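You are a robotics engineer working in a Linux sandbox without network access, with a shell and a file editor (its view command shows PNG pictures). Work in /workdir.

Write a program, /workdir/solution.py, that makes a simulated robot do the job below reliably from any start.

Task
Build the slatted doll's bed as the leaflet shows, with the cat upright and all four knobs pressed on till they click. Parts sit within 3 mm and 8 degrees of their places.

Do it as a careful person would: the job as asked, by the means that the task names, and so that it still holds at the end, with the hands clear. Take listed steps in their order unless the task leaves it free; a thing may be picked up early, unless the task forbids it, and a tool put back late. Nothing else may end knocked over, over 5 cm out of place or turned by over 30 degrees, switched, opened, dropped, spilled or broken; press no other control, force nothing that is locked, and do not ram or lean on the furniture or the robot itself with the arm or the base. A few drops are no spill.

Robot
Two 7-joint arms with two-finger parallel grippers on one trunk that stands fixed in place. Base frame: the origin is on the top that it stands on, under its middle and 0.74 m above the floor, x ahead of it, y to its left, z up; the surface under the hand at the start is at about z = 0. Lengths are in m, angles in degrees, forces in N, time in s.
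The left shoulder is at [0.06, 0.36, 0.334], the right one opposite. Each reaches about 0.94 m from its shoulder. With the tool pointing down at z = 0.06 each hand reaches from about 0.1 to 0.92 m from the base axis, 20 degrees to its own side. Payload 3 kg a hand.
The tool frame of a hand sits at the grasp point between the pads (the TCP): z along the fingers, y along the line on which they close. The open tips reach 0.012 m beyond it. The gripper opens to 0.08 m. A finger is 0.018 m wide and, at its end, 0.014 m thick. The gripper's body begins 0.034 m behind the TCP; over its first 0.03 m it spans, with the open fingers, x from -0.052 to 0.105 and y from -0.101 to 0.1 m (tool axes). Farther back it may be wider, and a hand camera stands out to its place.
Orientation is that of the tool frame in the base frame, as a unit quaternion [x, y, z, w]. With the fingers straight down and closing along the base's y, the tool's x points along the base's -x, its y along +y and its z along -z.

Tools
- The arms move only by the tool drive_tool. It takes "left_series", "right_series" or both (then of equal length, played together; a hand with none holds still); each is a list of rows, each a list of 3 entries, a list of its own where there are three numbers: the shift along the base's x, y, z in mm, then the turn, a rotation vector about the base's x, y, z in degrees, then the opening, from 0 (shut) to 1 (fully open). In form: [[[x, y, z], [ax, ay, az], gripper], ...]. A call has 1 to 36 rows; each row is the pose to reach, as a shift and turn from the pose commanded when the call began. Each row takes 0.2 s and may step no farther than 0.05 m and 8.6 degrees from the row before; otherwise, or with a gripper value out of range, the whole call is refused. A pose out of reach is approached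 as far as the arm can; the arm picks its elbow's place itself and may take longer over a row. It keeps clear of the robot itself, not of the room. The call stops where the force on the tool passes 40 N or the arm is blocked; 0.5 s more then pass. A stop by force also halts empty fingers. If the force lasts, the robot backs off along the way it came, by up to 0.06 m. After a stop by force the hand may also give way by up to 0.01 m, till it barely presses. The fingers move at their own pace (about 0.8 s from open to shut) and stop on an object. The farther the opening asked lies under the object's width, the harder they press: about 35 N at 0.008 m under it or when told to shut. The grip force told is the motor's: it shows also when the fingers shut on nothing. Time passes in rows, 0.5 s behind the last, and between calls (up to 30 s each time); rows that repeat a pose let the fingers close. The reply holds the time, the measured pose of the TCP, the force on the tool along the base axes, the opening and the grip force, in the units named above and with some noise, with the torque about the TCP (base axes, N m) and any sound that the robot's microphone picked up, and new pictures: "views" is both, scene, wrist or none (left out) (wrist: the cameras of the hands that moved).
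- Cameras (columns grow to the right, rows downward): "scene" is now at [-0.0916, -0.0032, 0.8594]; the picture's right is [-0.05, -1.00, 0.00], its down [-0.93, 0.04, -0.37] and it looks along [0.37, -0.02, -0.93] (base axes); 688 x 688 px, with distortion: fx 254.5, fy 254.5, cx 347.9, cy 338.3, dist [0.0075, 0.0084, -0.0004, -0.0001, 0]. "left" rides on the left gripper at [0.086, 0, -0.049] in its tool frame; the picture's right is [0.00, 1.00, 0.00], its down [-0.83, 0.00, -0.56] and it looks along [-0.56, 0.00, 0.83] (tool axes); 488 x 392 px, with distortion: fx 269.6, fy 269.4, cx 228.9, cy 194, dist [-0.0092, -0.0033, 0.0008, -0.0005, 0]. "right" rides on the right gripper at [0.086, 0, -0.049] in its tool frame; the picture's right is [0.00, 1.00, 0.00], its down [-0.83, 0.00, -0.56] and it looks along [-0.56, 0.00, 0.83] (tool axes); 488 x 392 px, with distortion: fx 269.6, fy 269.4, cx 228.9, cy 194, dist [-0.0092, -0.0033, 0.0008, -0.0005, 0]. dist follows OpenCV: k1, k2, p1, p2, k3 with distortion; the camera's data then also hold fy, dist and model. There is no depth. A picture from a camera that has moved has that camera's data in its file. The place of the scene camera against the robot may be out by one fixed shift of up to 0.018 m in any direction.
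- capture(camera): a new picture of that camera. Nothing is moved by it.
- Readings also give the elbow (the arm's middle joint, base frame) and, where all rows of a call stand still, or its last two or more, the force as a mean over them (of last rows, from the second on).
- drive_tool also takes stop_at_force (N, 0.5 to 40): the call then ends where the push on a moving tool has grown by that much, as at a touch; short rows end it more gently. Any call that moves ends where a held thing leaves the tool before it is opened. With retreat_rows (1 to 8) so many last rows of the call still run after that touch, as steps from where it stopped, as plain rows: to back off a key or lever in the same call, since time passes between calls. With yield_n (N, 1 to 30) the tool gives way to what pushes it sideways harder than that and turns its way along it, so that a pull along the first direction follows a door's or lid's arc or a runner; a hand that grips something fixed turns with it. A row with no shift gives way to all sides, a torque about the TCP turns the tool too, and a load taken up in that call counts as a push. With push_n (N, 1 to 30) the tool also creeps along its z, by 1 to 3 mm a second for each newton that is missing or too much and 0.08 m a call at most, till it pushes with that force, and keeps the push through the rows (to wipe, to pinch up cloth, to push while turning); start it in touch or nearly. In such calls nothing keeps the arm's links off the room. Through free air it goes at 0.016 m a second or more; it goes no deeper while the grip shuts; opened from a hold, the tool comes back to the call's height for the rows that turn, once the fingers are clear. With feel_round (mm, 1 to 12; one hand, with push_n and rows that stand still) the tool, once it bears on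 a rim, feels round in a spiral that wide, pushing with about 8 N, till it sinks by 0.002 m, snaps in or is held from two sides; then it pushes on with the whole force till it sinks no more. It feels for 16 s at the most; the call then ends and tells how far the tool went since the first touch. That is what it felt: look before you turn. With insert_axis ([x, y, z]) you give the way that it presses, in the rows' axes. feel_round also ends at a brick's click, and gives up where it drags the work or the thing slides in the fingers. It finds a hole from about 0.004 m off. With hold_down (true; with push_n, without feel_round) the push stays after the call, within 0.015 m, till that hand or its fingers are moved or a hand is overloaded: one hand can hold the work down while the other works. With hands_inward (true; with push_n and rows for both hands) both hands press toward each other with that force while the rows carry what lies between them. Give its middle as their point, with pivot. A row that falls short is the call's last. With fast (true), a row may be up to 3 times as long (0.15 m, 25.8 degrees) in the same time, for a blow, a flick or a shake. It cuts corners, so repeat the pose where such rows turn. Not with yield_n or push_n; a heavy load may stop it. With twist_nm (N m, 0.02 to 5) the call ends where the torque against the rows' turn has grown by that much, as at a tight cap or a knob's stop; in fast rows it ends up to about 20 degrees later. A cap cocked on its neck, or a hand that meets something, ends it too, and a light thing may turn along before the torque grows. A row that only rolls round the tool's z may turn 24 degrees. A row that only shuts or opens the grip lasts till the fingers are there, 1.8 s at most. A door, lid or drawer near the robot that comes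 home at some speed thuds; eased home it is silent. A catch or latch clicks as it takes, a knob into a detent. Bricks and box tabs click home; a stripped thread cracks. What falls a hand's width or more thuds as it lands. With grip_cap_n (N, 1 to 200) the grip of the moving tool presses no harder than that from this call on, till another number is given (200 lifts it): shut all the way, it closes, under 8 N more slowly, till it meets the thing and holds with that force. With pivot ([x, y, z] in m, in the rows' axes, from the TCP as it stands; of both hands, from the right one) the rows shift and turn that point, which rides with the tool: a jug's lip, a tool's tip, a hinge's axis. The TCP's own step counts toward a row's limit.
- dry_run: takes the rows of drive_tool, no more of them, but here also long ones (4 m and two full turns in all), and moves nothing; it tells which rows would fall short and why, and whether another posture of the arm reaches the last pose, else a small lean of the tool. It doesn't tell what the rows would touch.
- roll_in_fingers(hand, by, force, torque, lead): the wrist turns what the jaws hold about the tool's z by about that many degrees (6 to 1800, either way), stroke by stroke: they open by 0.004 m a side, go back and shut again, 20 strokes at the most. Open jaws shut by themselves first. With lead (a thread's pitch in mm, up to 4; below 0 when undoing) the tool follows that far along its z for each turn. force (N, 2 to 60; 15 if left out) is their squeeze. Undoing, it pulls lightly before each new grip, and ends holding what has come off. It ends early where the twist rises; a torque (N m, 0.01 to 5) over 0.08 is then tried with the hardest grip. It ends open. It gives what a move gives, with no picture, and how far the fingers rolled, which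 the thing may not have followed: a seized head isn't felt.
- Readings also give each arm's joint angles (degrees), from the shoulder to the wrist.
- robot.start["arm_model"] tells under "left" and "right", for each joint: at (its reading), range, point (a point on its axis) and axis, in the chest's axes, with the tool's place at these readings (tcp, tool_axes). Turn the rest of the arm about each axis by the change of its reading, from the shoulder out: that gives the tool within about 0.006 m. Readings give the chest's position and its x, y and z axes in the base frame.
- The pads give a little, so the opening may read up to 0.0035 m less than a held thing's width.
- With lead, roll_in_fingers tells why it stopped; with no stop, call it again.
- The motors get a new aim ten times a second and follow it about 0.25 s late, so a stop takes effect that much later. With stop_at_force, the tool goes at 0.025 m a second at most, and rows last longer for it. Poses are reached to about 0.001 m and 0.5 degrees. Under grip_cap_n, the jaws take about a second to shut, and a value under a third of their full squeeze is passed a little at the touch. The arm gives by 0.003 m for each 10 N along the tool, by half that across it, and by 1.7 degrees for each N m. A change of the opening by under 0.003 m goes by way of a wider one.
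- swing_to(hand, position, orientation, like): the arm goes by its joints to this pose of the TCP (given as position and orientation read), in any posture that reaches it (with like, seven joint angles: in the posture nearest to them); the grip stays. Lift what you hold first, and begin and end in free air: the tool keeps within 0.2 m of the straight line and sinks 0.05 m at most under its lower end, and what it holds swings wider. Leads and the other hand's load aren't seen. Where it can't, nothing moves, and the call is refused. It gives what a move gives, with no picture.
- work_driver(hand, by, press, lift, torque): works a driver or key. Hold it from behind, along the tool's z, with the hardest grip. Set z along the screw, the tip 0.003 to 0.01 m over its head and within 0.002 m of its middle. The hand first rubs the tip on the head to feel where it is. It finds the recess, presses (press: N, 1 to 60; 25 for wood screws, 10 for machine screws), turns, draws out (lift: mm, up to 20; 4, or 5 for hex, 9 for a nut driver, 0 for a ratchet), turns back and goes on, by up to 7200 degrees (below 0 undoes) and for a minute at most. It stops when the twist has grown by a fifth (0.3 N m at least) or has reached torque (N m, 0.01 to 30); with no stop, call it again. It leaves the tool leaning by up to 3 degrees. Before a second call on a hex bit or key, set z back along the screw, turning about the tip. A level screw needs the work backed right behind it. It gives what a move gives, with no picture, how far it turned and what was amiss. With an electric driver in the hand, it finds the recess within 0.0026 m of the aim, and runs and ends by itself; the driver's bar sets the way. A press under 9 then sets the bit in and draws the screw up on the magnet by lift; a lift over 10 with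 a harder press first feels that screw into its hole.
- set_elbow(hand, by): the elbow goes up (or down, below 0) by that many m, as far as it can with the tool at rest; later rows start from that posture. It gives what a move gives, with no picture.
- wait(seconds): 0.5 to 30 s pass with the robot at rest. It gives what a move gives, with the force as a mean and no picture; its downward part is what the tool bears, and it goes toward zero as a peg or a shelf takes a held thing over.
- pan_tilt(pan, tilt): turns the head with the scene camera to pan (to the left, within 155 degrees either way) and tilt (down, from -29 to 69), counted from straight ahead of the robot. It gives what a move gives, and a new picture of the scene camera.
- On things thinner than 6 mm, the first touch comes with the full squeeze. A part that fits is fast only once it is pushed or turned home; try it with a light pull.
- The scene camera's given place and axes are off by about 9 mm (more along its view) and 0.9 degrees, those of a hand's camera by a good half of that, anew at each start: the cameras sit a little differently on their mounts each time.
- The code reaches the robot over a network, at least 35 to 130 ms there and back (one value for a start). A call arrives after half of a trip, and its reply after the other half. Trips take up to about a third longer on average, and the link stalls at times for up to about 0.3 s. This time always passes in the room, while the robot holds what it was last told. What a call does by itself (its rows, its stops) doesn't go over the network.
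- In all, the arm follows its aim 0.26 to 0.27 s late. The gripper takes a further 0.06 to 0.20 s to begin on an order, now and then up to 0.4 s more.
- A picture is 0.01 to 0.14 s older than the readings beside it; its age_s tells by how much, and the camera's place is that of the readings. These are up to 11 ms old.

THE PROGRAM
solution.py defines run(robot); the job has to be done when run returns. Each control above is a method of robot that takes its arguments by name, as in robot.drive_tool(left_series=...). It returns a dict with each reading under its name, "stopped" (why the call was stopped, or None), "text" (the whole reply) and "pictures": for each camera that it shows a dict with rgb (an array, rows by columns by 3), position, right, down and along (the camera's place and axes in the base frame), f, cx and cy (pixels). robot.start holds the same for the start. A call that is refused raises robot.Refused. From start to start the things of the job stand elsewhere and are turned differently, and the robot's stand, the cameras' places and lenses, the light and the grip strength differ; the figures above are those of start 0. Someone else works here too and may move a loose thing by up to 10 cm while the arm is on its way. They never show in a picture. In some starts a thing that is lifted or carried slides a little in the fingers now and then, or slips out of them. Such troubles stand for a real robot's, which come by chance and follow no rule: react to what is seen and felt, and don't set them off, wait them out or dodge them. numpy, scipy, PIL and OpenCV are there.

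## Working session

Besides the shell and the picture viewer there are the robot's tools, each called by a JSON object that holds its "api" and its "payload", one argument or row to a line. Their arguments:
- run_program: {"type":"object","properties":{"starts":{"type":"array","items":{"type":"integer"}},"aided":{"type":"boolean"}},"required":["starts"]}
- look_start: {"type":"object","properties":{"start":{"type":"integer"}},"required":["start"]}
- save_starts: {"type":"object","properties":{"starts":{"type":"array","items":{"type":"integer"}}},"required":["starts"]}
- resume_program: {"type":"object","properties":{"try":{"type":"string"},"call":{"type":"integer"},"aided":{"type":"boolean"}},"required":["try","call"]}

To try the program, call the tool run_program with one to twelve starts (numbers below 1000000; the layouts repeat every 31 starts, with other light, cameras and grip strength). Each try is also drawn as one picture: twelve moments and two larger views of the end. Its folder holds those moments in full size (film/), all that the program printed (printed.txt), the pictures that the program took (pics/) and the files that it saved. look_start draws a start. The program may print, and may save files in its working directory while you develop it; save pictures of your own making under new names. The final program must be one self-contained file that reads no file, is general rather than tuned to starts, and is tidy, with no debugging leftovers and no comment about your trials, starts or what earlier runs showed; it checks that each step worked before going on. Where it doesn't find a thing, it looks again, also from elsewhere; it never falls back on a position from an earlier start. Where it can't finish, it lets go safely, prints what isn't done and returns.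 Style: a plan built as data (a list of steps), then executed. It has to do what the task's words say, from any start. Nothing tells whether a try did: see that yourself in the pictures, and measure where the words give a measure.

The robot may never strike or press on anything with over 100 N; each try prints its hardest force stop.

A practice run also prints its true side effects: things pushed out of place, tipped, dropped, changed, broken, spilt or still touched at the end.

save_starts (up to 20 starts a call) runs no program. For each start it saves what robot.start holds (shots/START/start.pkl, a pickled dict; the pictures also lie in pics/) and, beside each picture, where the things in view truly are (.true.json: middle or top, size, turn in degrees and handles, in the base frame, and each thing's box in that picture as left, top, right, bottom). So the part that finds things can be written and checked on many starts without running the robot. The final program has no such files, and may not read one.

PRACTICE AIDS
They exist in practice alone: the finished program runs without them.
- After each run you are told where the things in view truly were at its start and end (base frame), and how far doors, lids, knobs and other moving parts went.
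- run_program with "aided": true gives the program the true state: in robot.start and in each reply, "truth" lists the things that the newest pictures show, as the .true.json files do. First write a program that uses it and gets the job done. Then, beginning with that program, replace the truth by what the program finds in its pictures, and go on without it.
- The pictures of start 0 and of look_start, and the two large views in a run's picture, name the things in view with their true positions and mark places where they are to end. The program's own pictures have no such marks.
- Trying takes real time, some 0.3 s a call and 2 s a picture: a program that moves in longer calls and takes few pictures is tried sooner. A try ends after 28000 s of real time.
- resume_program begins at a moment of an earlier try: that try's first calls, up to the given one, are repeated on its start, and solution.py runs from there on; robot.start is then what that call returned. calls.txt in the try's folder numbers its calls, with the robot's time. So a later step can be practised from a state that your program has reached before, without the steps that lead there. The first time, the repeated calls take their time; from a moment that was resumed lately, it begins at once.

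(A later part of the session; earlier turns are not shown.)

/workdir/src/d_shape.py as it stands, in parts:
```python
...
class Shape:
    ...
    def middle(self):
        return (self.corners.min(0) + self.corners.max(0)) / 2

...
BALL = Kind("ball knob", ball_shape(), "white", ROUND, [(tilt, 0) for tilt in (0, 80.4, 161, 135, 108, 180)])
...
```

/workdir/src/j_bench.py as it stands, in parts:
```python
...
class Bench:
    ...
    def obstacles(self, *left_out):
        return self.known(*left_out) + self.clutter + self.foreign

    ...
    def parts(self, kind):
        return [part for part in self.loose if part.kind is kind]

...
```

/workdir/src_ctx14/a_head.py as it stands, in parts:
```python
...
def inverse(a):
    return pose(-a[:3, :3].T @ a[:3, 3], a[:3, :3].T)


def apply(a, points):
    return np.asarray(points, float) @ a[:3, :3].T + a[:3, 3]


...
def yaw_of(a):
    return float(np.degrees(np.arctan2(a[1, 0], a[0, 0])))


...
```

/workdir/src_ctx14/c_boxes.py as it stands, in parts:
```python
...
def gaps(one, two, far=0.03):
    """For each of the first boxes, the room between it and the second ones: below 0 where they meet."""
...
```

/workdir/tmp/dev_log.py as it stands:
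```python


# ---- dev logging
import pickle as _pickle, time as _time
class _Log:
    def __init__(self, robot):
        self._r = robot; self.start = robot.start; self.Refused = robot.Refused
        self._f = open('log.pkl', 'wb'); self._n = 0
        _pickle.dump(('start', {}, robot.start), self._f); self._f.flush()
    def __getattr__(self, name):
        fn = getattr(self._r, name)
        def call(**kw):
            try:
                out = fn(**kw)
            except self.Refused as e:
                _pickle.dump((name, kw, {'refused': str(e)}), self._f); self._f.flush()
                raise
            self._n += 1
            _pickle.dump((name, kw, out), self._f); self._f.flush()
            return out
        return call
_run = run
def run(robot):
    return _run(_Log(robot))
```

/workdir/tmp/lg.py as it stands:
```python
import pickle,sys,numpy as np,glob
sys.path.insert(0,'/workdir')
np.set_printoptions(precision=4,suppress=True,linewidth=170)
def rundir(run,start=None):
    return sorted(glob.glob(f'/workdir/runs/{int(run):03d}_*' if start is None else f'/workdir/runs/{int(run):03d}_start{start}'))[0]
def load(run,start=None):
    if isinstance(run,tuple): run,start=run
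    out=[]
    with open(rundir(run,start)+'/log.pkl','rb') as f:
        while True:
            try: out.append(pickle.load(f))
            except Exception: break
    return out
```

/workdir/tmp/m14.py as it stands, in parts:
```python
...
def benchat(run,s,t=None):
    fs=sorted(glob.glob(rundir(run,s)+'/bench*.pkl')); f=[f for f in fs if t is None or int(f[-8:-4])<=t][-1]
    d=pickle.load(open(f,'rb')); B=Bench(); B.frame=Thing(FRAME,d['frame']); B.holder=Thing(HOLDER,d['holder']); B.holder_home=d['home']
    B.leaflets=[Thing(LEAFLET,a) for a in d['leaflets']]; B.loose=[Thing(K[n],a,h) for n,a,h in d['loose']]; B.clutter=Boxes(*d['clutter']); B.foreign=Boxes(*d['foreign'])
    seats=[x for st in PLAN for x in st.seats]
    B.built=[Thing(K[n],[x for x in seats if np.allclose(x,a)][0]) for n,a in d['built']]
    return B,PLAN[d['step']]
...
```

```bash
cd /workdir; tail -22 runs/038_start16638/log.txt | cut -c1-200; cd tmp; cat m14.py | head -30; cat > u10.py <<'E'
from m14 import *
B,step=benchat(38,16638)
print([(p.kind.name,p.middle.round(3),p.at[:3,2].round(2)) for p in B.loose],[(l.at[:3,3].round(3),round(yaw_of(l.at),1)) for l in B.leaflets],B.frame.at[:2,3])
for p in B.parts(BALL): print(apply(inverse(min(B.leaflets,key=lambda l:np.linalg.norm(l.middle-p.middle)).at),p.middle).round(3), gaps(p.boxes,B.obstacles(p)))
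E
python u10.py
```

```text
 ! Misplaced('no hand can bring a ball knob to its seat') 1526.8 [0.494 0.054 0.216]

 ! Misplaced('no hand can bring a ball knob to its seat') 1577.5 [0.477 0.059 0.197]

 ! Misplaced('no hand can bring a ball knob to its seat') 1630.4 [0.483 0.05  0.187]

 ! Misplaced('no hand can bring a ball knob to its seat') 1680.7 [0.479 0.067 0.218]
Traceback (most recent call last):
  File "solution.py", line 2727, in run
    builder.carry_out(PLAN[number:])
    ~~~~~~~~~~~~~~~~~^^^^^^^^^^^^^^^
  File "solution.py", line 2658, in carry_out
    self.advance(steps)
    ~~~~~~~~~~~~^^^^^^^
  File "solution.py", line 2603, in advance
    move = self.choose(steps)
  File "solution.py", line 2775, in _choose_saving
    return _choose(self, steps)
  File "solution.py", line 2588, in choose
    raise Misplaced(f"no hand can bring a {step.kind.name} to its seat", (parts + [self.bench.frame])[0].middle)
<run_path>.Misplaced: no hand can bring a ball knob to its seat

from m9 import *
def benchat(run,s,t=None):
    fs=sorted(glob.glob(rundir(run,s)+'/bench*.pkl')); f=[f for f in fs if t is None or int(f[-8:-4])<=t][-1]
    d=pickle.load(open(f,'rb')); B=Bench(); B.frame=Thing(FRAME,d['frame']); B.holder=Thing(HOLDER,d['holder']); B.holder_home=d['home']
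    B.leaflets=[Thing(LEAFLET,a) for a in d['leaflets']]; B.loose=[Thing(K[n],a,h) for n,a,h in d['loose']]; B.clutter=Boxes(*d['clutter']); B.foreign=Boxes(*d['foreign'])
    seats=[x for st in PLAN for x in st.seats]
    B.built=[Thing(K[n],[x for x in seats if np.allclose(x,a)][0]) for n,a in d['built']]
    return B,PLAN[d['step']]
def plan_view(B,path='o.png',sc=900):
    im=np.full((int(.9*sc),int(1.5*sc),3),255,'u1')
    def px(P): return np.stack([(0.75-P[:,1])*sc,(0.78-P[:,0])*sc],1).astype('i4')
    for bx,col in ((B.foreign+B.clutter,(190,190,190)),(PEDESTALS+MAST,(120,120,120)),(B.known(*B.loose),(0,140,255)),(joined(p.boxes for p in B.loose),(200,0,0))):
        for w,h,sk in zip(bx.where,bx.half,bx.skin):
            if h.max()<.5: cv2.polylines(im,[cv2.convexHull(px(apply(w,CORNERS*(h+sk))))],True,col,1)
    cv2.imwrite(path,im)
if __name__=='__main__':
  DRAGS[FRAME]=(0.03,0.06,0.1,0.15,0.2,0.25)
  for s in (15788,15888):
    B,step=benchat(37,s); R=Router(B,{h:[] for h in HANDS}); p=B.parts(step.kind)[0]
    print(s,apply(inverse(B.frame.at),p.middle),yaw_of(inverse(B.frame.at)@p.at),'gap',gaps(p.boxes,B.frame.boxes).min(),[(round(h[0]),h[2].hand) for h in R.handles(B.frame)])
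    print([(d.offset[:2].round(2).tolist()) for d in R.drags(B.frame)]); plan_view(B,f'o{s}.png',600)
  cv2.imwrite('o.png',np.vstack([cv2.imread(f'o{s}.png') for s in (15788,15888)]))
[('flat knob', array([ 0.388, -0.146,  0.009]), array([0., 0., 1.])), ('flat knob', array([0.399, 0.087, 0.009]), array([0., 0., 1.])), ('ball knob', array([0.466, 0.035, 0.012]), array([-0.12,  0.98,  0.17]))] [(array([ 0.572, -0.077,  0.   ]), -1.2), (array([ 0.56 , -0.854,  0.   ]), 0.7)] [ 0.264 -0.073]
[-0.108  0.11   0.012] [-0.    -0.002]
```

```bash
cd /workdir && cat build.sh && cat tmp/r1.py && ls runs | tail -15 && wc -l src/*.py
```

```text
#!/bin/bash
# usage: build.sh exp FILE | dev [FILE] | final
cd /workdir
case $1 in
 exp) cat src/[a-y]_*.py $2 tmp/dev_log.py > solution.py;;
 dev) cat src/[a-z]_*.py $2 tmp/dev_log.py > solution.py;;
 final) cat src/[a-z]_*.py | grep -v '#DEV$' > solution.py;;
esac
python -m py_compile solution.py && wc -l solution.py


np.set_printoptions(suppress=True, linewidth=200)
def dump(b):
    import pickle
    B = b.bench
    pickle.dump(dict(frame=B.frame.at, holder=B.holder and B.holder.at, leaflets=[l.at for l in B.leaflets], loose=[(p.kind.name, p.at) for p in B.loose], clutter=((B.clutter+B.foreign).where, (B.clutter+B.foreign).half), cams={h: (c.mount_error, c.tints) for h, c in b.rig.cameras.items()}), open('stock.pkl', 'wb'))
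038_start16670
038_start16708
038_start16736
039_start18604
039_start18605
039_start18606
039_start18611
039_start18613
039_start18615
039_start18620
039_start18623
039_start18625
039_start18628
039_start18629
039_start18630
    95 src/a_head.py
    66 src/b_kin.py
   149 src/c_boxes.py
   207 src/d_shape.py
   208 src/e_view.py
   137 src/f_reach.py
   151 src/g_rig.py
    52 src/h_calibrate.py
   298 src/i_find.py
   253 src/j_bench.py
   190 src/k_grasp.py
   171 src/l_eyes.py
    56 src/m_meet.py
   319 src/m_route.py
   454 src/n_build.py
    46 src/z_plan.py
  2852 total
```

```bash
cd /workdir && cp -r src src_ctx15 && cp solution.py final_ctx15.py && ./build.sh dev tmp/r1.py && python -c "print([ (s, s%31) for s in [18910+l for l in (0,1,2,3,7,8,9,10,12,14,16,17)]])"
```

```text
2883 solution.py
[(18910, 0), (18911, 1), (18912, 2), (18913, 3), (18917, 7), (18918, 8), (18919, 9), (18920, 10), (18922, 12), (18924, 14), (18926, 16), (18927, 17)]
```

{"api": "run_program", "payload": {
  "starts": [18910,18911,18912,18913,18917,18918,18919,18920,18922,18924,18926,18927]
}}

```text
start 18910: the program ran to its end; ended at 939 s after 522 calls; force stops 0; side effects: none; picture: runs/040_start18910/film.png
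truly, at the start (base frame, m): doll bed frame middle [0.315, 0.071, 0.025], turned -93.0 degrees; bed lath middle [0.301, -0.094, 0.006], turned -90.0 degrees; bed lath middle [0.286, -0.163, 0.006], turned -95.0 degrees; bed lath middle [0.305, -0.217, 0.006], turned -90.0 degrees; bed lath middle [0.129, -0.014, 0.006], turned 0.0 degrees; bed lath middle [0.146, -0.214, 0.006], turned 174.0 degrees; headboard slat middle [0.346, 0.407, 0.06], turned -85.0 degrees; headboard slat middle [0.35, 0.356, 0.06], turned -85.0 degrees; headboard slat middle [0.354, 0.304, 0.06], turned -85.0 degrees; headboard slat middle [0.358, 0.252, 0.06], turned -85.0 degrees; footboard panel middle [0.29, 0.327, 0.04], turned -85.0 degrees; tall bed post middle [0.407, 0.412, 0.069], turned -85.0 degrees; tall bed post middle [0.412, 0.361, 0.069], turned -85.0 degrees; head rail middle [0.425, -0.178, 0.008], turned -170.0 degrees; short bed post middle [0.474, 0.4, 0.043], turned -10.0 degrees; short bed post middle [0.187, 0.266, 0.043], turned -83.0 degrees
truly, at the end (base frame, m): doll bed frame middle [0.316, 0.071, 0.025], turned -93.0 degrees; bed lath middle [0.315, 0.032, 0.05], turned 87.0 degrees; bed lath middle [0.317, 0.072, 0.05], turned -93.0 degrees; bed lath middle [0.312, -0.009, 0.05], turned -93.0 degrees; bed lath middle [0.321, 0.151, 0.05], turned -93.0 degrees; bed lath middle [0.319, 0.111, 0.05], turned 87.0 degrees; headboard slat middle [0.283, 0.19, 0.088], turned 87.0 degrees; headboard slat middle [0.364, 0.185, 0.088], turned -93.0 degrees; headboard slat middle [0.337, 0.187, 0.088], turned 87.0 degrees; headboard slat middle [0.309, 0.189, 0.088], turned 87.0 degrees; footboard panel middle [0.31, -0.046, 0.068], turned 176.0 degrees;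 tall bed post middle [0.395, 0.184, 0.098], turned -93.0 degrees; tall bed post middle [0.251, 0.192, 0.098], turned -93.0 degrees; head rail middle [0.323, 0.188, 0.143], turned 87.0 degrees; short bed post middle [0.382, -0.05, 0.078], turned 177.0 degrees; short bed post middle [0.238, -0.042, 0.078], turned 87.0 degrees
The bed is built.

start 18911: the program ran to its end; ended at 961 s after 553 calls; force stops 0; side effects: none; picture: runs/040_start18911/film.png
truly, at the start (base frame, m): doll bed frame middle [0.34, -0.029, 0.025], turned -90.0 degrees; bed lath middle [0.175, -0.034, 0.006], turned 180.0 degrees; bed lath middle [0.592, -0.279, 0.006], turned -120.0 degrees; bed lath middle [0.288, -0.337, 0.006], turned -94.0 degrees; bed lath middle [0.13, -0.249, 0.006], turned 93.0 degrees; bed lath middle [0.299, -0.396, 0.006], turned -100.0 degrees; headboard slat middle [0.292, 0.307, 0.06], turned -97.0 degrees; headboard slat middle [0.286, 0.255, 0.06], turned -97.0 degrees; headboard slat middle [0.279, 0.204, 0.06], turned -97.0 degrees; headboard slat middle [0.273, 0.152, 0.06], turned -97.0 degrees; footboard panel middle [0.221, 0.24, 0.04], turned -97.0 degrees; tall bed post middle [0.354, 0.299, 0.069], turned -97.0 degrees; tall bed post middle [0.347, 0.247, 0.069], turned -97.0 degrees; short bed post middle [0.447, 0.148, 0.043], turned -20.0 degrees; short bed post middle [0.251, 0.407, 0.043], turned -81.0 degrees; foot rail middle [0.446, -0.316, 0.008], turned -152.0 degrees
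truly, at the end (base frame, m): doll bed frame middle [0.341, -0.026, 0.025], turned -90.0 degrees; bed lath middle [0.34, -0.066, 0.05], turned -90.0 degrees; bed lath middle [0.34, -0.026, 0.05], turned -90.0 degrees; bed lath middle [0.341, 0.053, 0.05], turned 90.0 degrees; bed lath middle [0.341, 0.013, 0.05], turned 90.0 degrees; bed lath middle [0.341, -0.107, 0.05], turned -90.0 degrees; footboard panel middle [0.341, -0.144, 0.068], turned 0.0 degrees; tall bed post middle [0.412, 0.09, 0.098], turned 0.0 degrees; tall bed post middle [0.268, 0.091, 0.098], turned 0.0 degrees; head rail middle [0.341, 0.091, 0.143], turned -90.0 degrees; short bed post middle [0.269, -0.144, 0.078], turned -90.0 degrees; short bed post middle [0.413, -0.144, 0.078], turned -180.0 degrees; foot rail middle [0.341, -0.144, 0.103], turned -90.0 degrees; ball knob middle [0.412, 0.09, 0.168], turned 130.0 degrees; ball knob middle [0.268, 0.091, 0.168], turned 14.0 degrees; flat knob middle [0.413, -0.144, 0.12], turned 49.0 degrees
The bed is built.

start 18912: the program ran to its end; ended at 1013 s after 522 calls; force stops 0; side effects: none; picture: runs/040_start18912/film.png
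truly, at the start (base frame, m): doll bed frame middle [0.315, -0.03, 0.025], turned -90.0 degrees; bed lath middle [0.33, -0.207, 0.006], turned -97.0 degrees; bed lath middle [0.24, -0.26, 0.006], turned -89.0 degrees; bed lath middle [0.266, -0.325, 0.006], turned -87.0 degrees; bed lath middle [0.329, -0.376, 0.006], turned -87.0 degrees; bed lath middle [0.302, -0.435, 0.006], turned -106.0 degrees; headboard slat middle [0.317, 0.309, 0.06], turned -95.0 degrees; headboard slat middle [0.313, 0.257, 0.06], turned -95.0 degrees; headboard slat middle [0.309, 0.205, 0.06], turned -95.0 degrees; headboard slat middle [0.305, 0.153, 0.06], turned -95.0 degrees; footboard panel middle [0.25, 0.239, 0.04], turned -95.0 degrees; tall bed post middle [0.379, 0.304, 0.069], turned -95.0 degrees; tall bed post middle [0.375, 0.252, 0.069], turned -95.0 degrees; head rail middle [0.46, -0.317, 0.008], turned 3.0 degrees; short bed post middle [0.209, 0.334, 0.011], turned 111.0 degrees; short bed post middle [0.079, 0.15, 0.043], turned 105.0 degrees
truly, at the end (base frame, m): doll bed frame middle [0.308, -0.031, 0.025], turned -90.0 degrees; bed lath middle [0.308, -0.031, 0.05], turned 90.0 degrees; bed lath middle [0.309, 0.048, 0.05], turned -90.0 degrees; bed lath middle [0.308, -0.111, 0.05], turned -90.0 degrees; bed lath middle [0.308, -0.071, 0.05], turned 90.0 degrees; bed lath middle [0.308, 0.009, 0.05], turned -90.0 degrees; footboard panel middle [0.308, -0.148, 0.068], turned 0.0 degrees; tall bed post middle [0.381, 0.085, 0.098], turned -90.0 degrees; tall bed post middle [0.237, 0.086, 0.098], turned 0.0 degrees; head rail middle [0.309, 0.086, 0.143], turned 90.0 degrees; short bed post middle [0.236, -0.148, 0.078], turned 179.0 degrees; short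 bed post middle [0.379, -0.149, 0.078], turned 180.0 degrees; foot rail middle [0.308, -0.149, 0.103], turned -90.0 degrees; ball knob middle [0.381, 0.085, 0.168], turned -77.0 degrees; ball knob middle [0.237, 0.086, 0.168], turned 120.0 degrees; flat knob middle [0.236, -0.148, 0.12], turned 19.0 degrees
The bed is built.

start 18913: the program ran to its end; ended at 1036 s after 561 calls; force stops 0; side effects: none; picture: runs/040_start18913/film.png
truly, at the start (base frame, m): doll bed frame middle [0.315, 0.17, 0.025], turned -90.0 degrees; bed lath middle [0.265, 0.005, 0.006], turned -92.0 degrees; bed lath middle [0.265, -0.065, 0.006], turned -100.0 degrees; bed lath middle [0.165, 0.119, 0.006], turned 171.0 degrees; bed lath middle [0.212, -0.154, 0.006], turned -87.0 degrees; bed lath middle [0.255, -0.238, 0.006], turned -87.0 degrees; headboard slat middle [0.333, 0.52, 0.06], turned -88.0 degrees; headboard slat middle [0.335, 0.468, 0.06], turned -88.0 degrees; headboard slat middle [0.337, 0.417, 0.06], turned -88.0 degrees; headboard slat middle [0.34, 0.365, 0.06], turned -88.0 degrees; footboard panel middle [0.274, 0.443, 0.04], turned -88.0 degrees; tall bed post middle [0.395, 0.523, 0.069], turned -88.0 degrees; tall bed post middle [0.397, 0.471, 0.069], turned -88.0 degrees; head rail middle [0.413, -0.143, 0.008], turned -3.0 degrees; short bed post middle [0.46, 0.494, 0.043], turned -19.0 degrees; foot rail middle [0.487, -0.062, 0.008], turned 1.0 degrees
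truly, at the end (base frame, m): doll bed frame middle [0.309, 0.166, 0.025], turned -89.0 degrees; bed lath middle [0.309, 0.166, 0.05], turned 91.0 degrees; bed lath middle [0.308, 0.206, 0.05], turned -89.0 degrees; bed lath middle [0.31, 0.127, 0.05], turned -89.0 degrees; bed lath middle [0.308, 0.246, 0.05], turned 91.0 degrees; bed lath middle [0.311, 0.086, 0.05], turned -89.0 degrees; headboard slat middle [0.347, 0.284, 0.088], turned -89.0 degrees; headboard slat middle [0.266, 0.282, 0.088], turned -89.0 degrees; headboard slat middle [0.293, 0.283, 0.088], turned -89.0 degrees; headboard slat middle [0.32, 0.283, 0.088], turned -89.0 degrees; tall bed post middle [0.235, 0.282, 0.098], turned -89.0 degrees; tall bed post middle [0.379, 0.284, 0.098], turned -89.0 degrees; head rail middle [0.307, 0.282, 0.143], turned 91.0 degrees; short bed post middle [0.239, 0.048, 0.078], turned 91.0 degrees; foot rail middle [0.311, 0.049, 0.103], turned 91.0 degrees; ball knob middle [0.379, 0.284, 0.168], turned 29.0 degrees
The bed is built.

start 18917: the program ran to its end; ended at 1123 s after 560 calls; force stops 0; side effects: none; picture: runs/040_start18917/film.png
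truly, at the start (base frame, m): doll bed frame middle [0.201, 0.026, 0.025], turned -2.0 degrees; bed lath middle [0.317, -0.119, 0.006], turned -81.0 degrees; bed lath middle [0.317, -0.168, 0.006], turned -90.0 degrees; bed lath middle [0.305, -0.217, 0.006], turned -90.0 degrees; bed lath middle [0.266, -0.313, 0.006], turned -105.0 degrees; bed lath middle [0.15, -0.192, 0.006], turned 9.0 degrees; headboard slat middle [0.347, 0.422, 0.06], turned -88.0 degrees; headboard slat middle [0.348, 0.37, 0.06], turned -88.0 degrees; headboard slat middle [0.35, 0.318, 0.06], turned -88.0 degrees; headboard slat middle [0.351, 0.266, 0.06], turned -88.0 degrees; footboard panel middle [0.287, 0.346, 0.04], turned -88.0 degrees; tall bed post middle [0.409, 0.424, 0.069], turned -88.0 degrees; tall bed post middle [0.41, 0.372, 0.069], turned -88.0 degrees; head rail middle [0.443, -0.208, 0.008], turned -4.0 degrees; short bed post middle [0.248, 0.184, 0.043], turned -60.0 degrees; short bed post middle [0.172, 0.202, 0.043], turned 72.0 degrees
truly, at the end (base frame, m): doll bed frame middle [0.198, 0.004, 0.025], turned -1.0 degrees; bed lath middle [0.239, 0.004, 0.05], turned 179.0 degrees; bed lath middle [0.119, 0.005, 0.05], turned -1.0 degrees; bed lath middle [0.199, 0.003, 0.05], turned 179.0 degrees; bed lath middle [0.278, 0.003, 0.05], turned 179.0 degrees; bed lath middle [0.158, 0.005, 0.05], turned -1.0 degrees; headboard slat middle [0.08, -0.035, 0.088], turned 179.0 degrees; headboard slat middle [0.082, 0.046, 0.088], turned 179.0 degrees; footboard panel middle [0.315, 0.002, 0.068], turned -91.0 degrees; tall bed post middle [0.083, 0.077, 0.098], turned -1.0 degrees; tall bed post middle [0.08, -0.067, 0.098], turned -1.0 degrees; head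 rail middle [0.081, 0.006, 0.143], turned -1.0 degrees; short bed post middle [0.314, -0.069, 0.078], turned -91.0 degrees; short bed post middle [0.316, 0.075, 0.078], turned 179.0 degrees; foot rail middle [0.315, 0.003, 0.103], turned 179.0 degrees; ball knob middle [0.083, 0.077, 0.168], turned -3.0 degrees
The bed is built.

start 18918: the program ran to its end; ended at 1346 s after 657 calls; force stops 0; side effects: none; picture: runs/040_start18918/film.png
truly, at the start (base frame, m): doll bed frame middle [0.285, 0.166, 0.025], turned -103.0 degrees; bed lath middle [0.321, -0.027, 0.006], turned -91.0 degrees; bed lath middle [0.3, -0.065, 0.006], turned -88.0 degrees; bed lath middle [0.326, -0.104, 0.006], turned -90.0 degrees; bed lath middle [0.164, -0.186, 0.006], turned 40.0 degrees; bed lath middle [0.342, -0.211, 0.006], turned 48.0 degrees; headboard slat middle [0.291, 0.511, 0.06], turned -86.0 degrees; headboard slat middle [0.295, 0.459, 0.06], turned -86.0 degrees; headboard slat middle [0.298, 0.407, 0.06], turned -86.0 degrees; headboard slat middle [0.301, 0.355, 0.06], turned -86.0 degrees; tall bed post middle [0.353, 0.515, 0.069], turned -86.0 degrees; tall bed post middle [0.357, 0.463, 0.069], turned -86.0 degrees; head rail middle [0.436, -0.096, 0.008], turned -3.0 degrees; short bed post middle [0.448, 0.287, 0.043], turned 58.0 degrees; foot rail middle [0.568, -0.057, 0.008], turned 90.0 degrees; ball knob middle [0.46, 0.425, 0.017], turned 176.0 degrees
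truly, at the end (base frame, m): doll bed frame middle [0.281, 0.161, 0.025], turned -103.0 degrees; bed lath middle [0.281, 0.161, 0.05], turned 77.0 degrees; bed lath middle [0.299, 0.238, 0.05], turned 77.0 degrees; bed lath middle [0.263, 0.083, 0.05], turned 77.0 degrees; bed lath middle [0.272, 0.122, 0.05], turned -103.0 degrees; bed lath middle [0.29, 0.2, 0.05], turned 77.0 degrees; headboard slat middle [0.295, 0.278, 0.088], turned -103.0 degrees; headboard slat middle [0.268, 0.284, 0.088], turned -103.0 degrees; headboard slat middle [0.347, 0.265, 0.088], turned -103.0 degrees; headboard slat middle [0.321, 0.272, 0.088], turned 77.0 degrees; footboard panel middle [0.254, 0.047, 0.068], turned 167.0 degrees; tall bed post middle [0.378, 0.258, 0.098], turned 165.0 degrees; tall bed post middle [0.238, 0.292, 0.098], turned -13.0 degrees; head rail middle [0.308, 0.275, 0.143], turned 77.0 degrees; short bed post middle [0.184, 0.064, 0.078], turned -103.0 degrees; foot rail middle [0.254, 0.047, 0.103], turned -104.0 degrees
The bed is built.

start 18919: the program ran to its end; ended at 1052 s after 599 calls; force stops 0; side effects: none; picture: runs/040_start18919/film.png
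truly, at the start (base frame, m): doll bed frame middle [0.314, 0.053, 0.025], turned -92.0 degrees; bed lath middle [0.269, -0.117, 0.006], turned -92.0 degrees; bed lath middle [0.098, -0.14, 0.006], turned 105.0 degrees; bed lath middle [0.332, -0.185, 0.006], turned -92.0 degrees; bed lath middle [0.125, -0.234, 0.006], turned -88.0 degrees; bed lath middle [0.516, -0.217, 0.006], turned -77.0 degrees; headboard slat middle [0.267, 0.396, 0.06], turned -93.0 degrees; headboard slat middle [0.264, 0.344, 0.06], turned -93.0 degrees; headboard slat middle [0.261, 0.292, 0.06], turned -93.0 degrees; headboard slat middle [0.258, 0.24, 0.06], turned -93.0 degrees; footboard panel middle [0.201, 0.325, 0.04], turned -93.0 degrees; tall bed post middle [0.329, 0.392, 0.069], turned -93.0 degrees; tall bed post middle [0.326, 0.34, 0.069], turned -93.0 degrees; head rail middle [0.461, -0.334, 0.008], turned -101.0 degrees; short bed post middle [0.179, 0.038, 0.043], turned -95.0 degrees; short bed post middle [0.337, 0.455, 0.043], turned -66.0 degrees
truly, at the end (base frame, m): doll bed frame middle [0.315, 0.045, 0.025], turned -92.0 degrees; bed lath middle [0.315, 0.046, 0.05], turned 88.0 degrees; bed lath middle [0.313, -0.034, 0.05], turned 88.0 degrees; bed lath middle [0.315, 0.006, 0.05], turned 88.0 degrees; bed lath middle [0.318, 0.125, 0.05], turned -92.0 degrees; bed lath middle [0.316, 0.085, 0.05], turned 88.0 degrees; headboard slat middle [0.333, 0.162, 0.088], turned -92.0 degrees; headboard slat middle [0.36, 0.161, 0.088], turned -92.0 degrees; headboard slat middle [0.306, 0.163, 0.088], turned -92.0 degrees; footboard panel middle [0.312, -0.071, 0.068], turned -2.0 degrees; tall bed post middle [0.391, 0.16, 0.098], turned 178.0 degrees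; tall bed post middle [0.248, 0.165, 0.098], turned -2.0 degrees; head rail middle [0.319, 0.162, 0.143], turned 88.0 degrees; short bed post middle [0.239, -0.069, 0.078], turned -92.0 degrees; short bed post middle [0.383, -0.074, 0.078], turned 178.0 degrees; foot rail middle [0.311, -0.071, 0.103], turned 88.0 degrees
The bed is built.

start 18920: the program ran to its end; ended at 952 s after 523 calls; force stops 0; side effects: none; picture: runs/040_start18920/film.png
truly, at the start (base frame, m): doll bed frame middle [0.324, 0.155, 0.025], turned -88.0 degrees; bed lath middle [0.305, -0.015, 0.006], turned -89.0 degrees; bed lath middle [0.189, -0.075, 0.006], turned -100.0 degrees; bed lath middle [0.147, 0.095, 0.006], turned 32.0 degrees; bed lath middle [0.18, -0.161, 0.006], turned -92.0 degrees; bed lath middle [0.284, -0.266, 0.006], turned -94.0 degrees; headboard slat middle [0.325, 0.511, 0.06], turned -91.0 degrees; headboard slat middle [0.324, 0.459, 0.06], turned -91.0 degrees; headboard slat middle [0.323, 0.407, 0.06], turned -91.0 degrees; headboard slat middle [0.323, 0.355, 0.06], turned -91.0 degrees; footboard panel middle [0.262, 0.437, 0.04], turned -91.0 degrees; tall bed post middle [0.387, 0.51, 0.069], turned -91.0 degrees; tall bed post middle [0.386, 0.458, 0.069], turned -91.0 degrees; head rail middle [0.437, -0.108, 0.008], turned 14.0 degrees; short bed post middle [0.321, 0.614, 0.043], turned 49.0 degrees; foot rail middle [0.579, -0.068, 0.008], turned -90.0 degrees
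truly, at the end (base frame, m): doll bed frame middle [0.325, 0.151, 0.025], turned -88.0 degrees; bed lath middle [0.323, 0.192, 0.05], turned -88.0 degrees; bed lath middle [0.326, 0.111, 0.05], turned -88.0 degrees; bed lath middle [0.321, 0.231, 0.05], turned -88.0 degrees; bed lath middle [0.327, 0.072, 0.05], turned 92.0 degrees; bed lath middle [0.325, 0.152, 0.05], turned 92.0 degrees; headboard slat middle [0.334, 0.269, 0.088], turned -88.0 degrees; headboard slat middle [0.28, 0.267, 0.088], turned -88.0 degrees; headboard slat middle [0.306, 0.267, 0.088], turned -88.0 degrees; headboard slat middle [0.36, 0.27, 0.088], turned -88.0 degrees; footboard panel middle [0.33, 0.034, 0.068], turned 2.0 degrees; tall bed post middle [0.391, 0.271, 0.098], turned -178.0 degrees; tall bed post middle [0.247, 0.266, 0.098], turned 2.0 degrees; head rail middle [0.32, 0.268, 0.143], turned 92.0 degrees; short bed post middle [0.258, 0.031, 0.078], turned 92.0 degrees; short bed post middle [0.401, 0.037, 0.078], turned 2.0 degrees
The bed is built.

start 18922: the program ran to its end; ended at 1472 s after 687 calls; force stops 0; side effects: none; picture: runs/040_start18922/film.png
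truly, at the start (base frame, m): doll bed frame middle [0.265, 0.52, 0.025], turned -90.0 degrees; bed lath middle [0.392, 0.463, 0.006], turned 179.0 degrees; bed lath middle [0.082, 0.522, 0.006], turned 28.0 degrees; bed lath middle [0.256, 0.2, 0.006], turned -76.0 degrees; bed lath middle [0.017, 0.208, 0.006], turned -26.0 degrees; bed lath middle [0.194, 0.092, 0.006], turned 85.0 degrees; headboard slat middle [0.155, 0.875, 0.06], turned -90.0 degrees; headboard slat middle [0.156, 0.823, 0.06], turned -90.0 degrees; headboard slat middle [0.156, 0.771, 0.06], turned -90.0 degrees; headboard slat middle [0.156, 0.719, 0.06], turned -90.0 degrees; footboard panel middle [0.094, 0.8, 0.04], turned -90.0 degrees; tall bed post middle [0.217, 0.876, 0.069], turned -90.0 degrees; tall bed post middle [0.218, 0.824, 0.069], turned -90.0 degrees; head rail middle [0.375, 0.272, 0.008], turned 170.0 degrees; short bed post middle [0.06, 0.659, 0.043], turned 28.0 degrees; short bed post middle [0.332, 0.939, 0.043], turned -24.0 degrees
truly, at the end (base frame, m): doll bed frame middle [0.266, 0.452, 0.025], turned -90.0 degrees; bed lath middle [0.267, 0.532, 0.05], turned -90.0 degrees; bed lath middle [0.266, 0.413, 0.05], turned -90.0 degrees; bed lath middle [0.267, 0.492, 0.05], turned -90.0 degrees; bed lath middle [0.266, 0.373, 0.05], turned 90.0 degrees; bed lath middle [0.267, 0.452, 0.05], turned 90.0 degrees; headboard slat middle [0.281, 0.569, 0.088], turned -90.0 degrees; headboard slat middle [0.254, 0.569, 0.088], turned -90.0 degrees; headboard slat middle [0.227, 0.569, 0.088], turned -90.0 degrees; headboard slat middle [0.308, 0.569, 0.088], turned 90.0 degrees; footboard panel middle [0.265, 0.335, 0.068], turned 180.0 degrees; tall bed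 post middle [0.195, 0.57, 0.098], turned -90.0 degrees; tall bed post middle [0.339, 0.569, 0.098], turned 0.0 degrees; head rail middle [0.268, 0.569, 0.143], turned -91.0 degrees; short bed post middle [0.194, 0.336, 0.078], turned -90.0 degrees; short bed post middle [0.337, 0.335, 0.078], turned 90.0 degrees
The bed is built.

start 18924: the program ran to its end; ended at 1218 s after 677 calls; force stops 0; side effects: none; picture: runs/040_start18924/film.png
truly, at the start (base frame, m): doll bed frame middle [0.324, -0.052, 0.025], turned -89.0 degrees; bed lath middle [0.334, -0.224, 0.006], turned -89.0 degrees; bed lath middle [0.305, -0.266, 0.006], turned -91.0 degrees; bed lath middle [0.204, -0.316, 0.006], turned 99.0 degrees; bed lath middle [0.259, -0.374, 0.006], turned -81.0 degrees; bed lath middle [0.36, -0.457, 0.006], turned -94.0 degrees; headboard slat middle [0.314, 0.325, 0.06], turned -98.0 degrees; headboard slat middle [0.306, 0.273, 0.06], turned -98.0 degrees; headboard slat middle [0.299, 0.222, 0.06], turned -98.0 degrees; headboard slat middle [0.291, 0.171, 0.06], turned -98.0 degrees; footboard panel middle [0.242, 0.26, 0.04], turned -98.0 degrees; tall bed post middle [0.375, 0.316, 0.069], turned -98.0 degrees; tall bed post middle [0.368, 0.265, 0.069], turned -98.0 degrees; head rail middle [0.438, -0.308, 0.008], turned 0.0 degrees; short bed post middle [0.468, 0.281, 0.043], turned 146.0 degrees; short bed post middle [0.102, -0.003, 0.043], turned -174.0 degrees
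truly, at the end (base frame, m): doll bed frame middle [0.316, -0.111, 0.025], turned -90.0 degrees; bed lath middle [0.316, -0.151, 0.05], turned 90.0 degrees; bed lath middle [0.317, -0.071, 0.05], turned 90.0 degrees; bed lath middle [0.317, -0.191, 0.05], turned -90.0 degrees; bed lath middle [0.316, -0.111, 0.05], turned -90.0 degrees; bed lath middle [0.316, -0.031, 0.05], turned -90.0 degrees; headboard slat middle [0.33, 0.006, 0.088], turned -90.0 degrees; headboard slat middle [0.357, 0.006, 0.088], turned 90.0 degrees; footboard panel middle [0.317, -0.228, 0.068], turned 0.0 degrees; tall bed post middle [0.388, 0.006, 0.098], turned 0.0 degrees; tall bed post middle [0.245, 0.006, 0.098], turned 0.0 degrees; head rail middle [0.317, 0.006, 0.143], turned -90.0 degrees; short bed post middle [0.389, -0.228, 0.078], turned 0.0 degrees; short bed post middle [0.244, -0.228, 0.078], turned -180.0 degrees; foot rail middle [0.316, -0.228, 0.103], turned 90.0 degrees; ball knob middle [0.245, 0.006, 0.168], turned -16.0 degrees
The bed is built.

start 18926: the program ran to its end; ended at 1058 s after 548 calls; force stops 0; side effects: none; picture: runs/040_start18926/film.png
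truly, at the start (base frame, m): doll bed frame middle [0.208, 0.029, 0.025], turned 1.0 degrees; bed lath middle [0.167, -0.208, 0.006], turned 84.0 degrees; bed lath middle [0.562, -0.341, 0.006], turned 6.0 degrees; bed lath middle [0.255, -0.317, 0.006], turned -90.0 degrees; bed lath middle [0.253, -0.365, 0.006], turned -95.0 degrees; bed lath middle [0.283, -0.441, 0.006], turned -96.0 degrees; headboard slat middle [0.303, 0.351, 0.06], turned -70.0 degrees; headboard slat middle [0.321, 0.302, 0.06], turned -70.0 degrees; headboard slat middle [0.339, 0.254, 0.06], turned -70.0 degrees; headboard slat middle [0.356, 0.205, 0.06], turned -70.0 degrees; footboard panel middle [0.27, 0.259, 0.04], turned -70.0 degrees; tall bed post middle [0.361, 0.373, 0.069], turned -70.0 degrees; tall bed post middle [0.379, 0.324, 0.069], turned -70.0 degrees; head rail middle [0.384, -0.311, 0.008], turned 9.0 degrees; short bed post middle [0.144, 0.172, 0.043], turned -141.0 degrees; short bed post middle [0.407, 0.055, 0.043], turned 72.0 degrees
truly, at the end (base frame, m): doll bed frame middle [0.21, 0.025, 0.025], turned -1.0 degrees; bed lath middle [0.13, 0.026, 0.05], turned -1.0 degrees; bed lath middle [0.21, 0.025, 0.05], turned -1.0 degrees; bed lath middle [0.25, 0.024, 0.05], turned 179.0 degrees; bed lath middle [0.289, 0.024, 0.05], turned 179.0 degrees; bed lath middle [0.17, 0.026, 0.05], turned -1.0 degrees; headboard slat middle [0.092, -0.014, 0.088], turned 179.0 degrees; headboard slat middle [0.094, 0.067, 0.088], turned 179.0 degrees; headboard slat middle [0.093, 0.04, 0.088], turned -1.0 degrees; headboard slat middle [0.093, 0.013, 0.088], turned -1.0 degrees; footboard panel middle [0.327, 0.022, 0.068], turned -91.0 degrees; tall bed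 post middle [0.094, 0.098, 0.098], turned -1.0 degrees; tall bed post middle [0.092, -0.045, 0.098], turned 89.0 degrees; head rail middle [0.092, 0.027, 0.143], turned 179.0 degrees; short bed post middle [0.328, 0.094, 0.078], turned 89.0 degrees; short bed post middle [0.325, -0.05, 0.078], turned -91.0 degrees
The bed is built.

start 18927: the program ran to its end; ended at 1220 s after 612 calls; force stops 0; side effects: none; picture: runs/040_start18927/film.png
truly, at the start (base frame, m): doll bed frame middle [0.352, 0.15, 0.025], turned -89.0 degrees; bed lath middle [0.628, -0.064, 0.006], turned -139.0 degrees; bed lath middle [0.159, -0.019, 0.006], turned 95.0 degrees; bed lath middle [0.356, -0.109, 0.006], turned -91.0 degrees; bed lath middle [0.15, -0.242, 0.006], turned -21.0 degrees; bed lath middle [0.313, -0.203, 0.006], turned -62.0 degrees; headboard slat middle [0.348, 0.551, 0.06], turned -90.0 degrees; headboard slat middle [0.348, 0.499, 0.06], turned -90.0 degrees; headboard slat middle [0.349, 0.447, 0.06], turned -90.0 degrees; headboard slat middle [0.349, 0.395, 0.06], turned -90.0 degrees; footboard panel middle [0.286, 0.476, 0.04], turned -90.0 degrees; tall bed post middle [0.41, 0.552, 0.069], turned -90.0 degrees; tall bed post middle [0.41, 0.5, 0.069], turned -90.0 degrees; head rail middle [0.347, -0.067, 0.008], turned 91.0 degrees; short bed post middle [0.193, 0.25, 0.043], turned -72.0 degrees; short bed post middle [0.199, 0.347, 0.043], turned 47.0 degrees
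truly, at the end (base frame, m): doll bed frame middle [0.352, 0.147, 0.025], turned -89.0 degrees; bed lath middle [0.352, 0.187, 0.05], turned 91.0 degrees; bed lath middle [0.352, 0.147, 0.05], turned -89.0 degrees; bed lath middle [0.352, 0.107, 0.05], turned -89.0 degrees; bed lath middle [0.352, 0.227, 0.05], turned -90.0 degrees; bed lath middle [0.353, 0.068, 0.05], turned -90.0 degrees; headboard slat middle [0.391, 0.265, 0.088], turned -90.0 degrees; headboard slat middle [0.338, 0.264, 0.088], turned -90.0 degrees; headboard slat middle [0.365, 0.265, 0.088], turned -90.0 degrees; headboard slat middle [0.311, 0.264, 0.088], turned 91.0 degrees; footboard panel middle [0.353, 0.03, 0.068], turned 1.0 degrees; tall bed post middle [0.279, 0.264, 0.098], turned -90.0 degrees; tall bed post middle [0.423, 0.265, 0.098], turned -178.0 degrees; head rail middle [0.351, 0.265, 0.143], turned -90.0 degrees; short bed post middle [0.426, 0.031, 0.078], turned 0.0 degrees; short bed post middle [0.281, 0.03, 0.078], turned -90.0 degrees
The bed is built.
```

```bash
cd /workdir; for d in runs/040_*; do echo "$d snaps $(grep -c -i 'snap' $d/calls.txt) $(wc -l < $d/log.txt)"; done; ls runs/040_start18922; head -c 1500 runs/040_start18922/log.txt; cat tmp/tt.py
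```

```text
runs/040_start18910 snaps 0 44
runs/040_start18911 snaps 0 48
runs/040_start18912 snaps 0 46
runs/040_start18913 snaps 0 48
runs/040_start18917 snaps 0 40
runs/040_start18918 snaps 0 51
runs/040_start18919 snaps 0 57
runs/040_start18920 snaps 0 42
runs/040_start18922 snaps 0 67
runs/040_start18924 snaps 0 76
runs/040_start18926 snaps 0 38
runs/040_start18927 snaps 0 59
calls.txt
film
film.png
log.pkl
log.txt
pics
printed.txt
solution.py
stock.pkl
calibrated 6 92.5

lath [40.  0.] l 92 c14.7 seen 0.80 p0.67 s1.0 [-0.5  0.8] seen 0.88 p0.90 s1.0 [-0.5 -0.6] w-1.0  out [8. 6. 4.] 0 Fz -0.8 swing 0 0.39/0.39 | frame 0.97 [-0.2 -0.1] 0.03 swing -8 0.37/0.37 > [-0.1  0.5  1.8] feel 6 [-2.1  2.2  1.7] 
 CHECK | frame 0.96 [-1.5  2.5] 0.22 | 0.60 [ 0.1 -0.6 -0.6] 0.7
lath [-40.   0.] l 166 c5.6 seen 0.85 p0.92 s1.0 [-0.8 -0.5] seen 0.85 p0.87 s1.0 [0.5 0. ] w-1.1  Fz -0.8 swing -4 0.40/0.40 | frame 0.91 [-0.5 -0. ] 0.06 swing -4 0.41/0.41 > [-0.2 -0.1  0.6] 
 CHECK | frame 0.99 [ 0.3 -0.1] 0.05 | 0.67 [ 0.1 -0.1 -0.3] 0.4 | 0.74 [ 0.5  0.1 -1. ] 1.2
lath [0. 0.] l 202 c10.8 seen 0.80 p0.91 s1.0 [-1.  -0.1] seen 0.83 p0.91 s1.0 [-0.6  0.5] w-1.2  Fz 0.2 swing 0 0.47/0.47 | frame 0.92 [-0.3  0.2] 0.07 swing -4 0.44/0.44 > [0.1 0.3 4.7] feel 10 [-0.7 -0.1  1. ] 
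 CHECK | frame 0.99 [-0.7  0.1] 0.31 | 0.60 [ 0.  -0.2 -0.3] 0.4 | 0.72 [ 0.6  0.2 -1. ] 1.4 | 0.57 [ 0.2 -0.3 -0.4] 0.6
DRAG lath [ -6. -10.   0.] lath l 249 c12.2 seen 0.63 p0.78 s1.0 [0.9 1.4] seen 0.71 p0.88 s1.0 [ 0.4 -0.5] press [ 0.   0.7 -0.6] slid [ -6.2 -10.9  -0. ] [-0.1  1.4  3.2] None
lath [-80.   0.] l 314 c16.0 seen 0.79 p0.92 s1.0 [-0.4  0.8] seen 0.68 p0.95 s1.0 [ 0.4 -1.4] w-1.0  Fz 0.9
 ! Dropped('left') 333.3 [0.386 0.421 0.057]

  seated? lath | 0.11 [-0.   0.  -5.8] 6.1
  seated? lath | 0.07 [-0.2  0.3 -2.4] 5.7  fallen lath [0.85] (array([0.387, 0.445, 0.006]), array([0., 0., 1.]))

lath [-80.   0.] l 362 c14.1 seen 0.72 p0.90 s1.0 [-0.8  0.5] seen# timeline by time: tt.py run start t0 t1
from lg import *
L=load(int(sys.argv[1]),int(sys.argv[2])); a,b=map(float,sys.argv[3:5]); t=0
for i,(name,kw,r) in enumerate(L):
    t=r.get('t',t) if name not in('capture','dry_run') else t
    if a<=t<=b:
        h=kw.get('hand') or kw.get('camera') or ('left' if 'left_series' in kw else 'right')
        if 'refused' in r: print(i,'  REF',np.round(kw.get('position',0),3),np.round(kw.get('like',0)).astype(int))
        elif name=='dry_run': print(i,'  dry',r['text'][:6],r['text'][29:120]) if 'every row' not in r['text'] else 0
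        elif name=='capture': print(i,'  pic')
        else: print(i,name[:2],h[0],r['t'],np.round(r[h+'_position'],3),np.round(r[h+'_joint angles']).astype(int),(r['stopped'] or '')[28:70])
```

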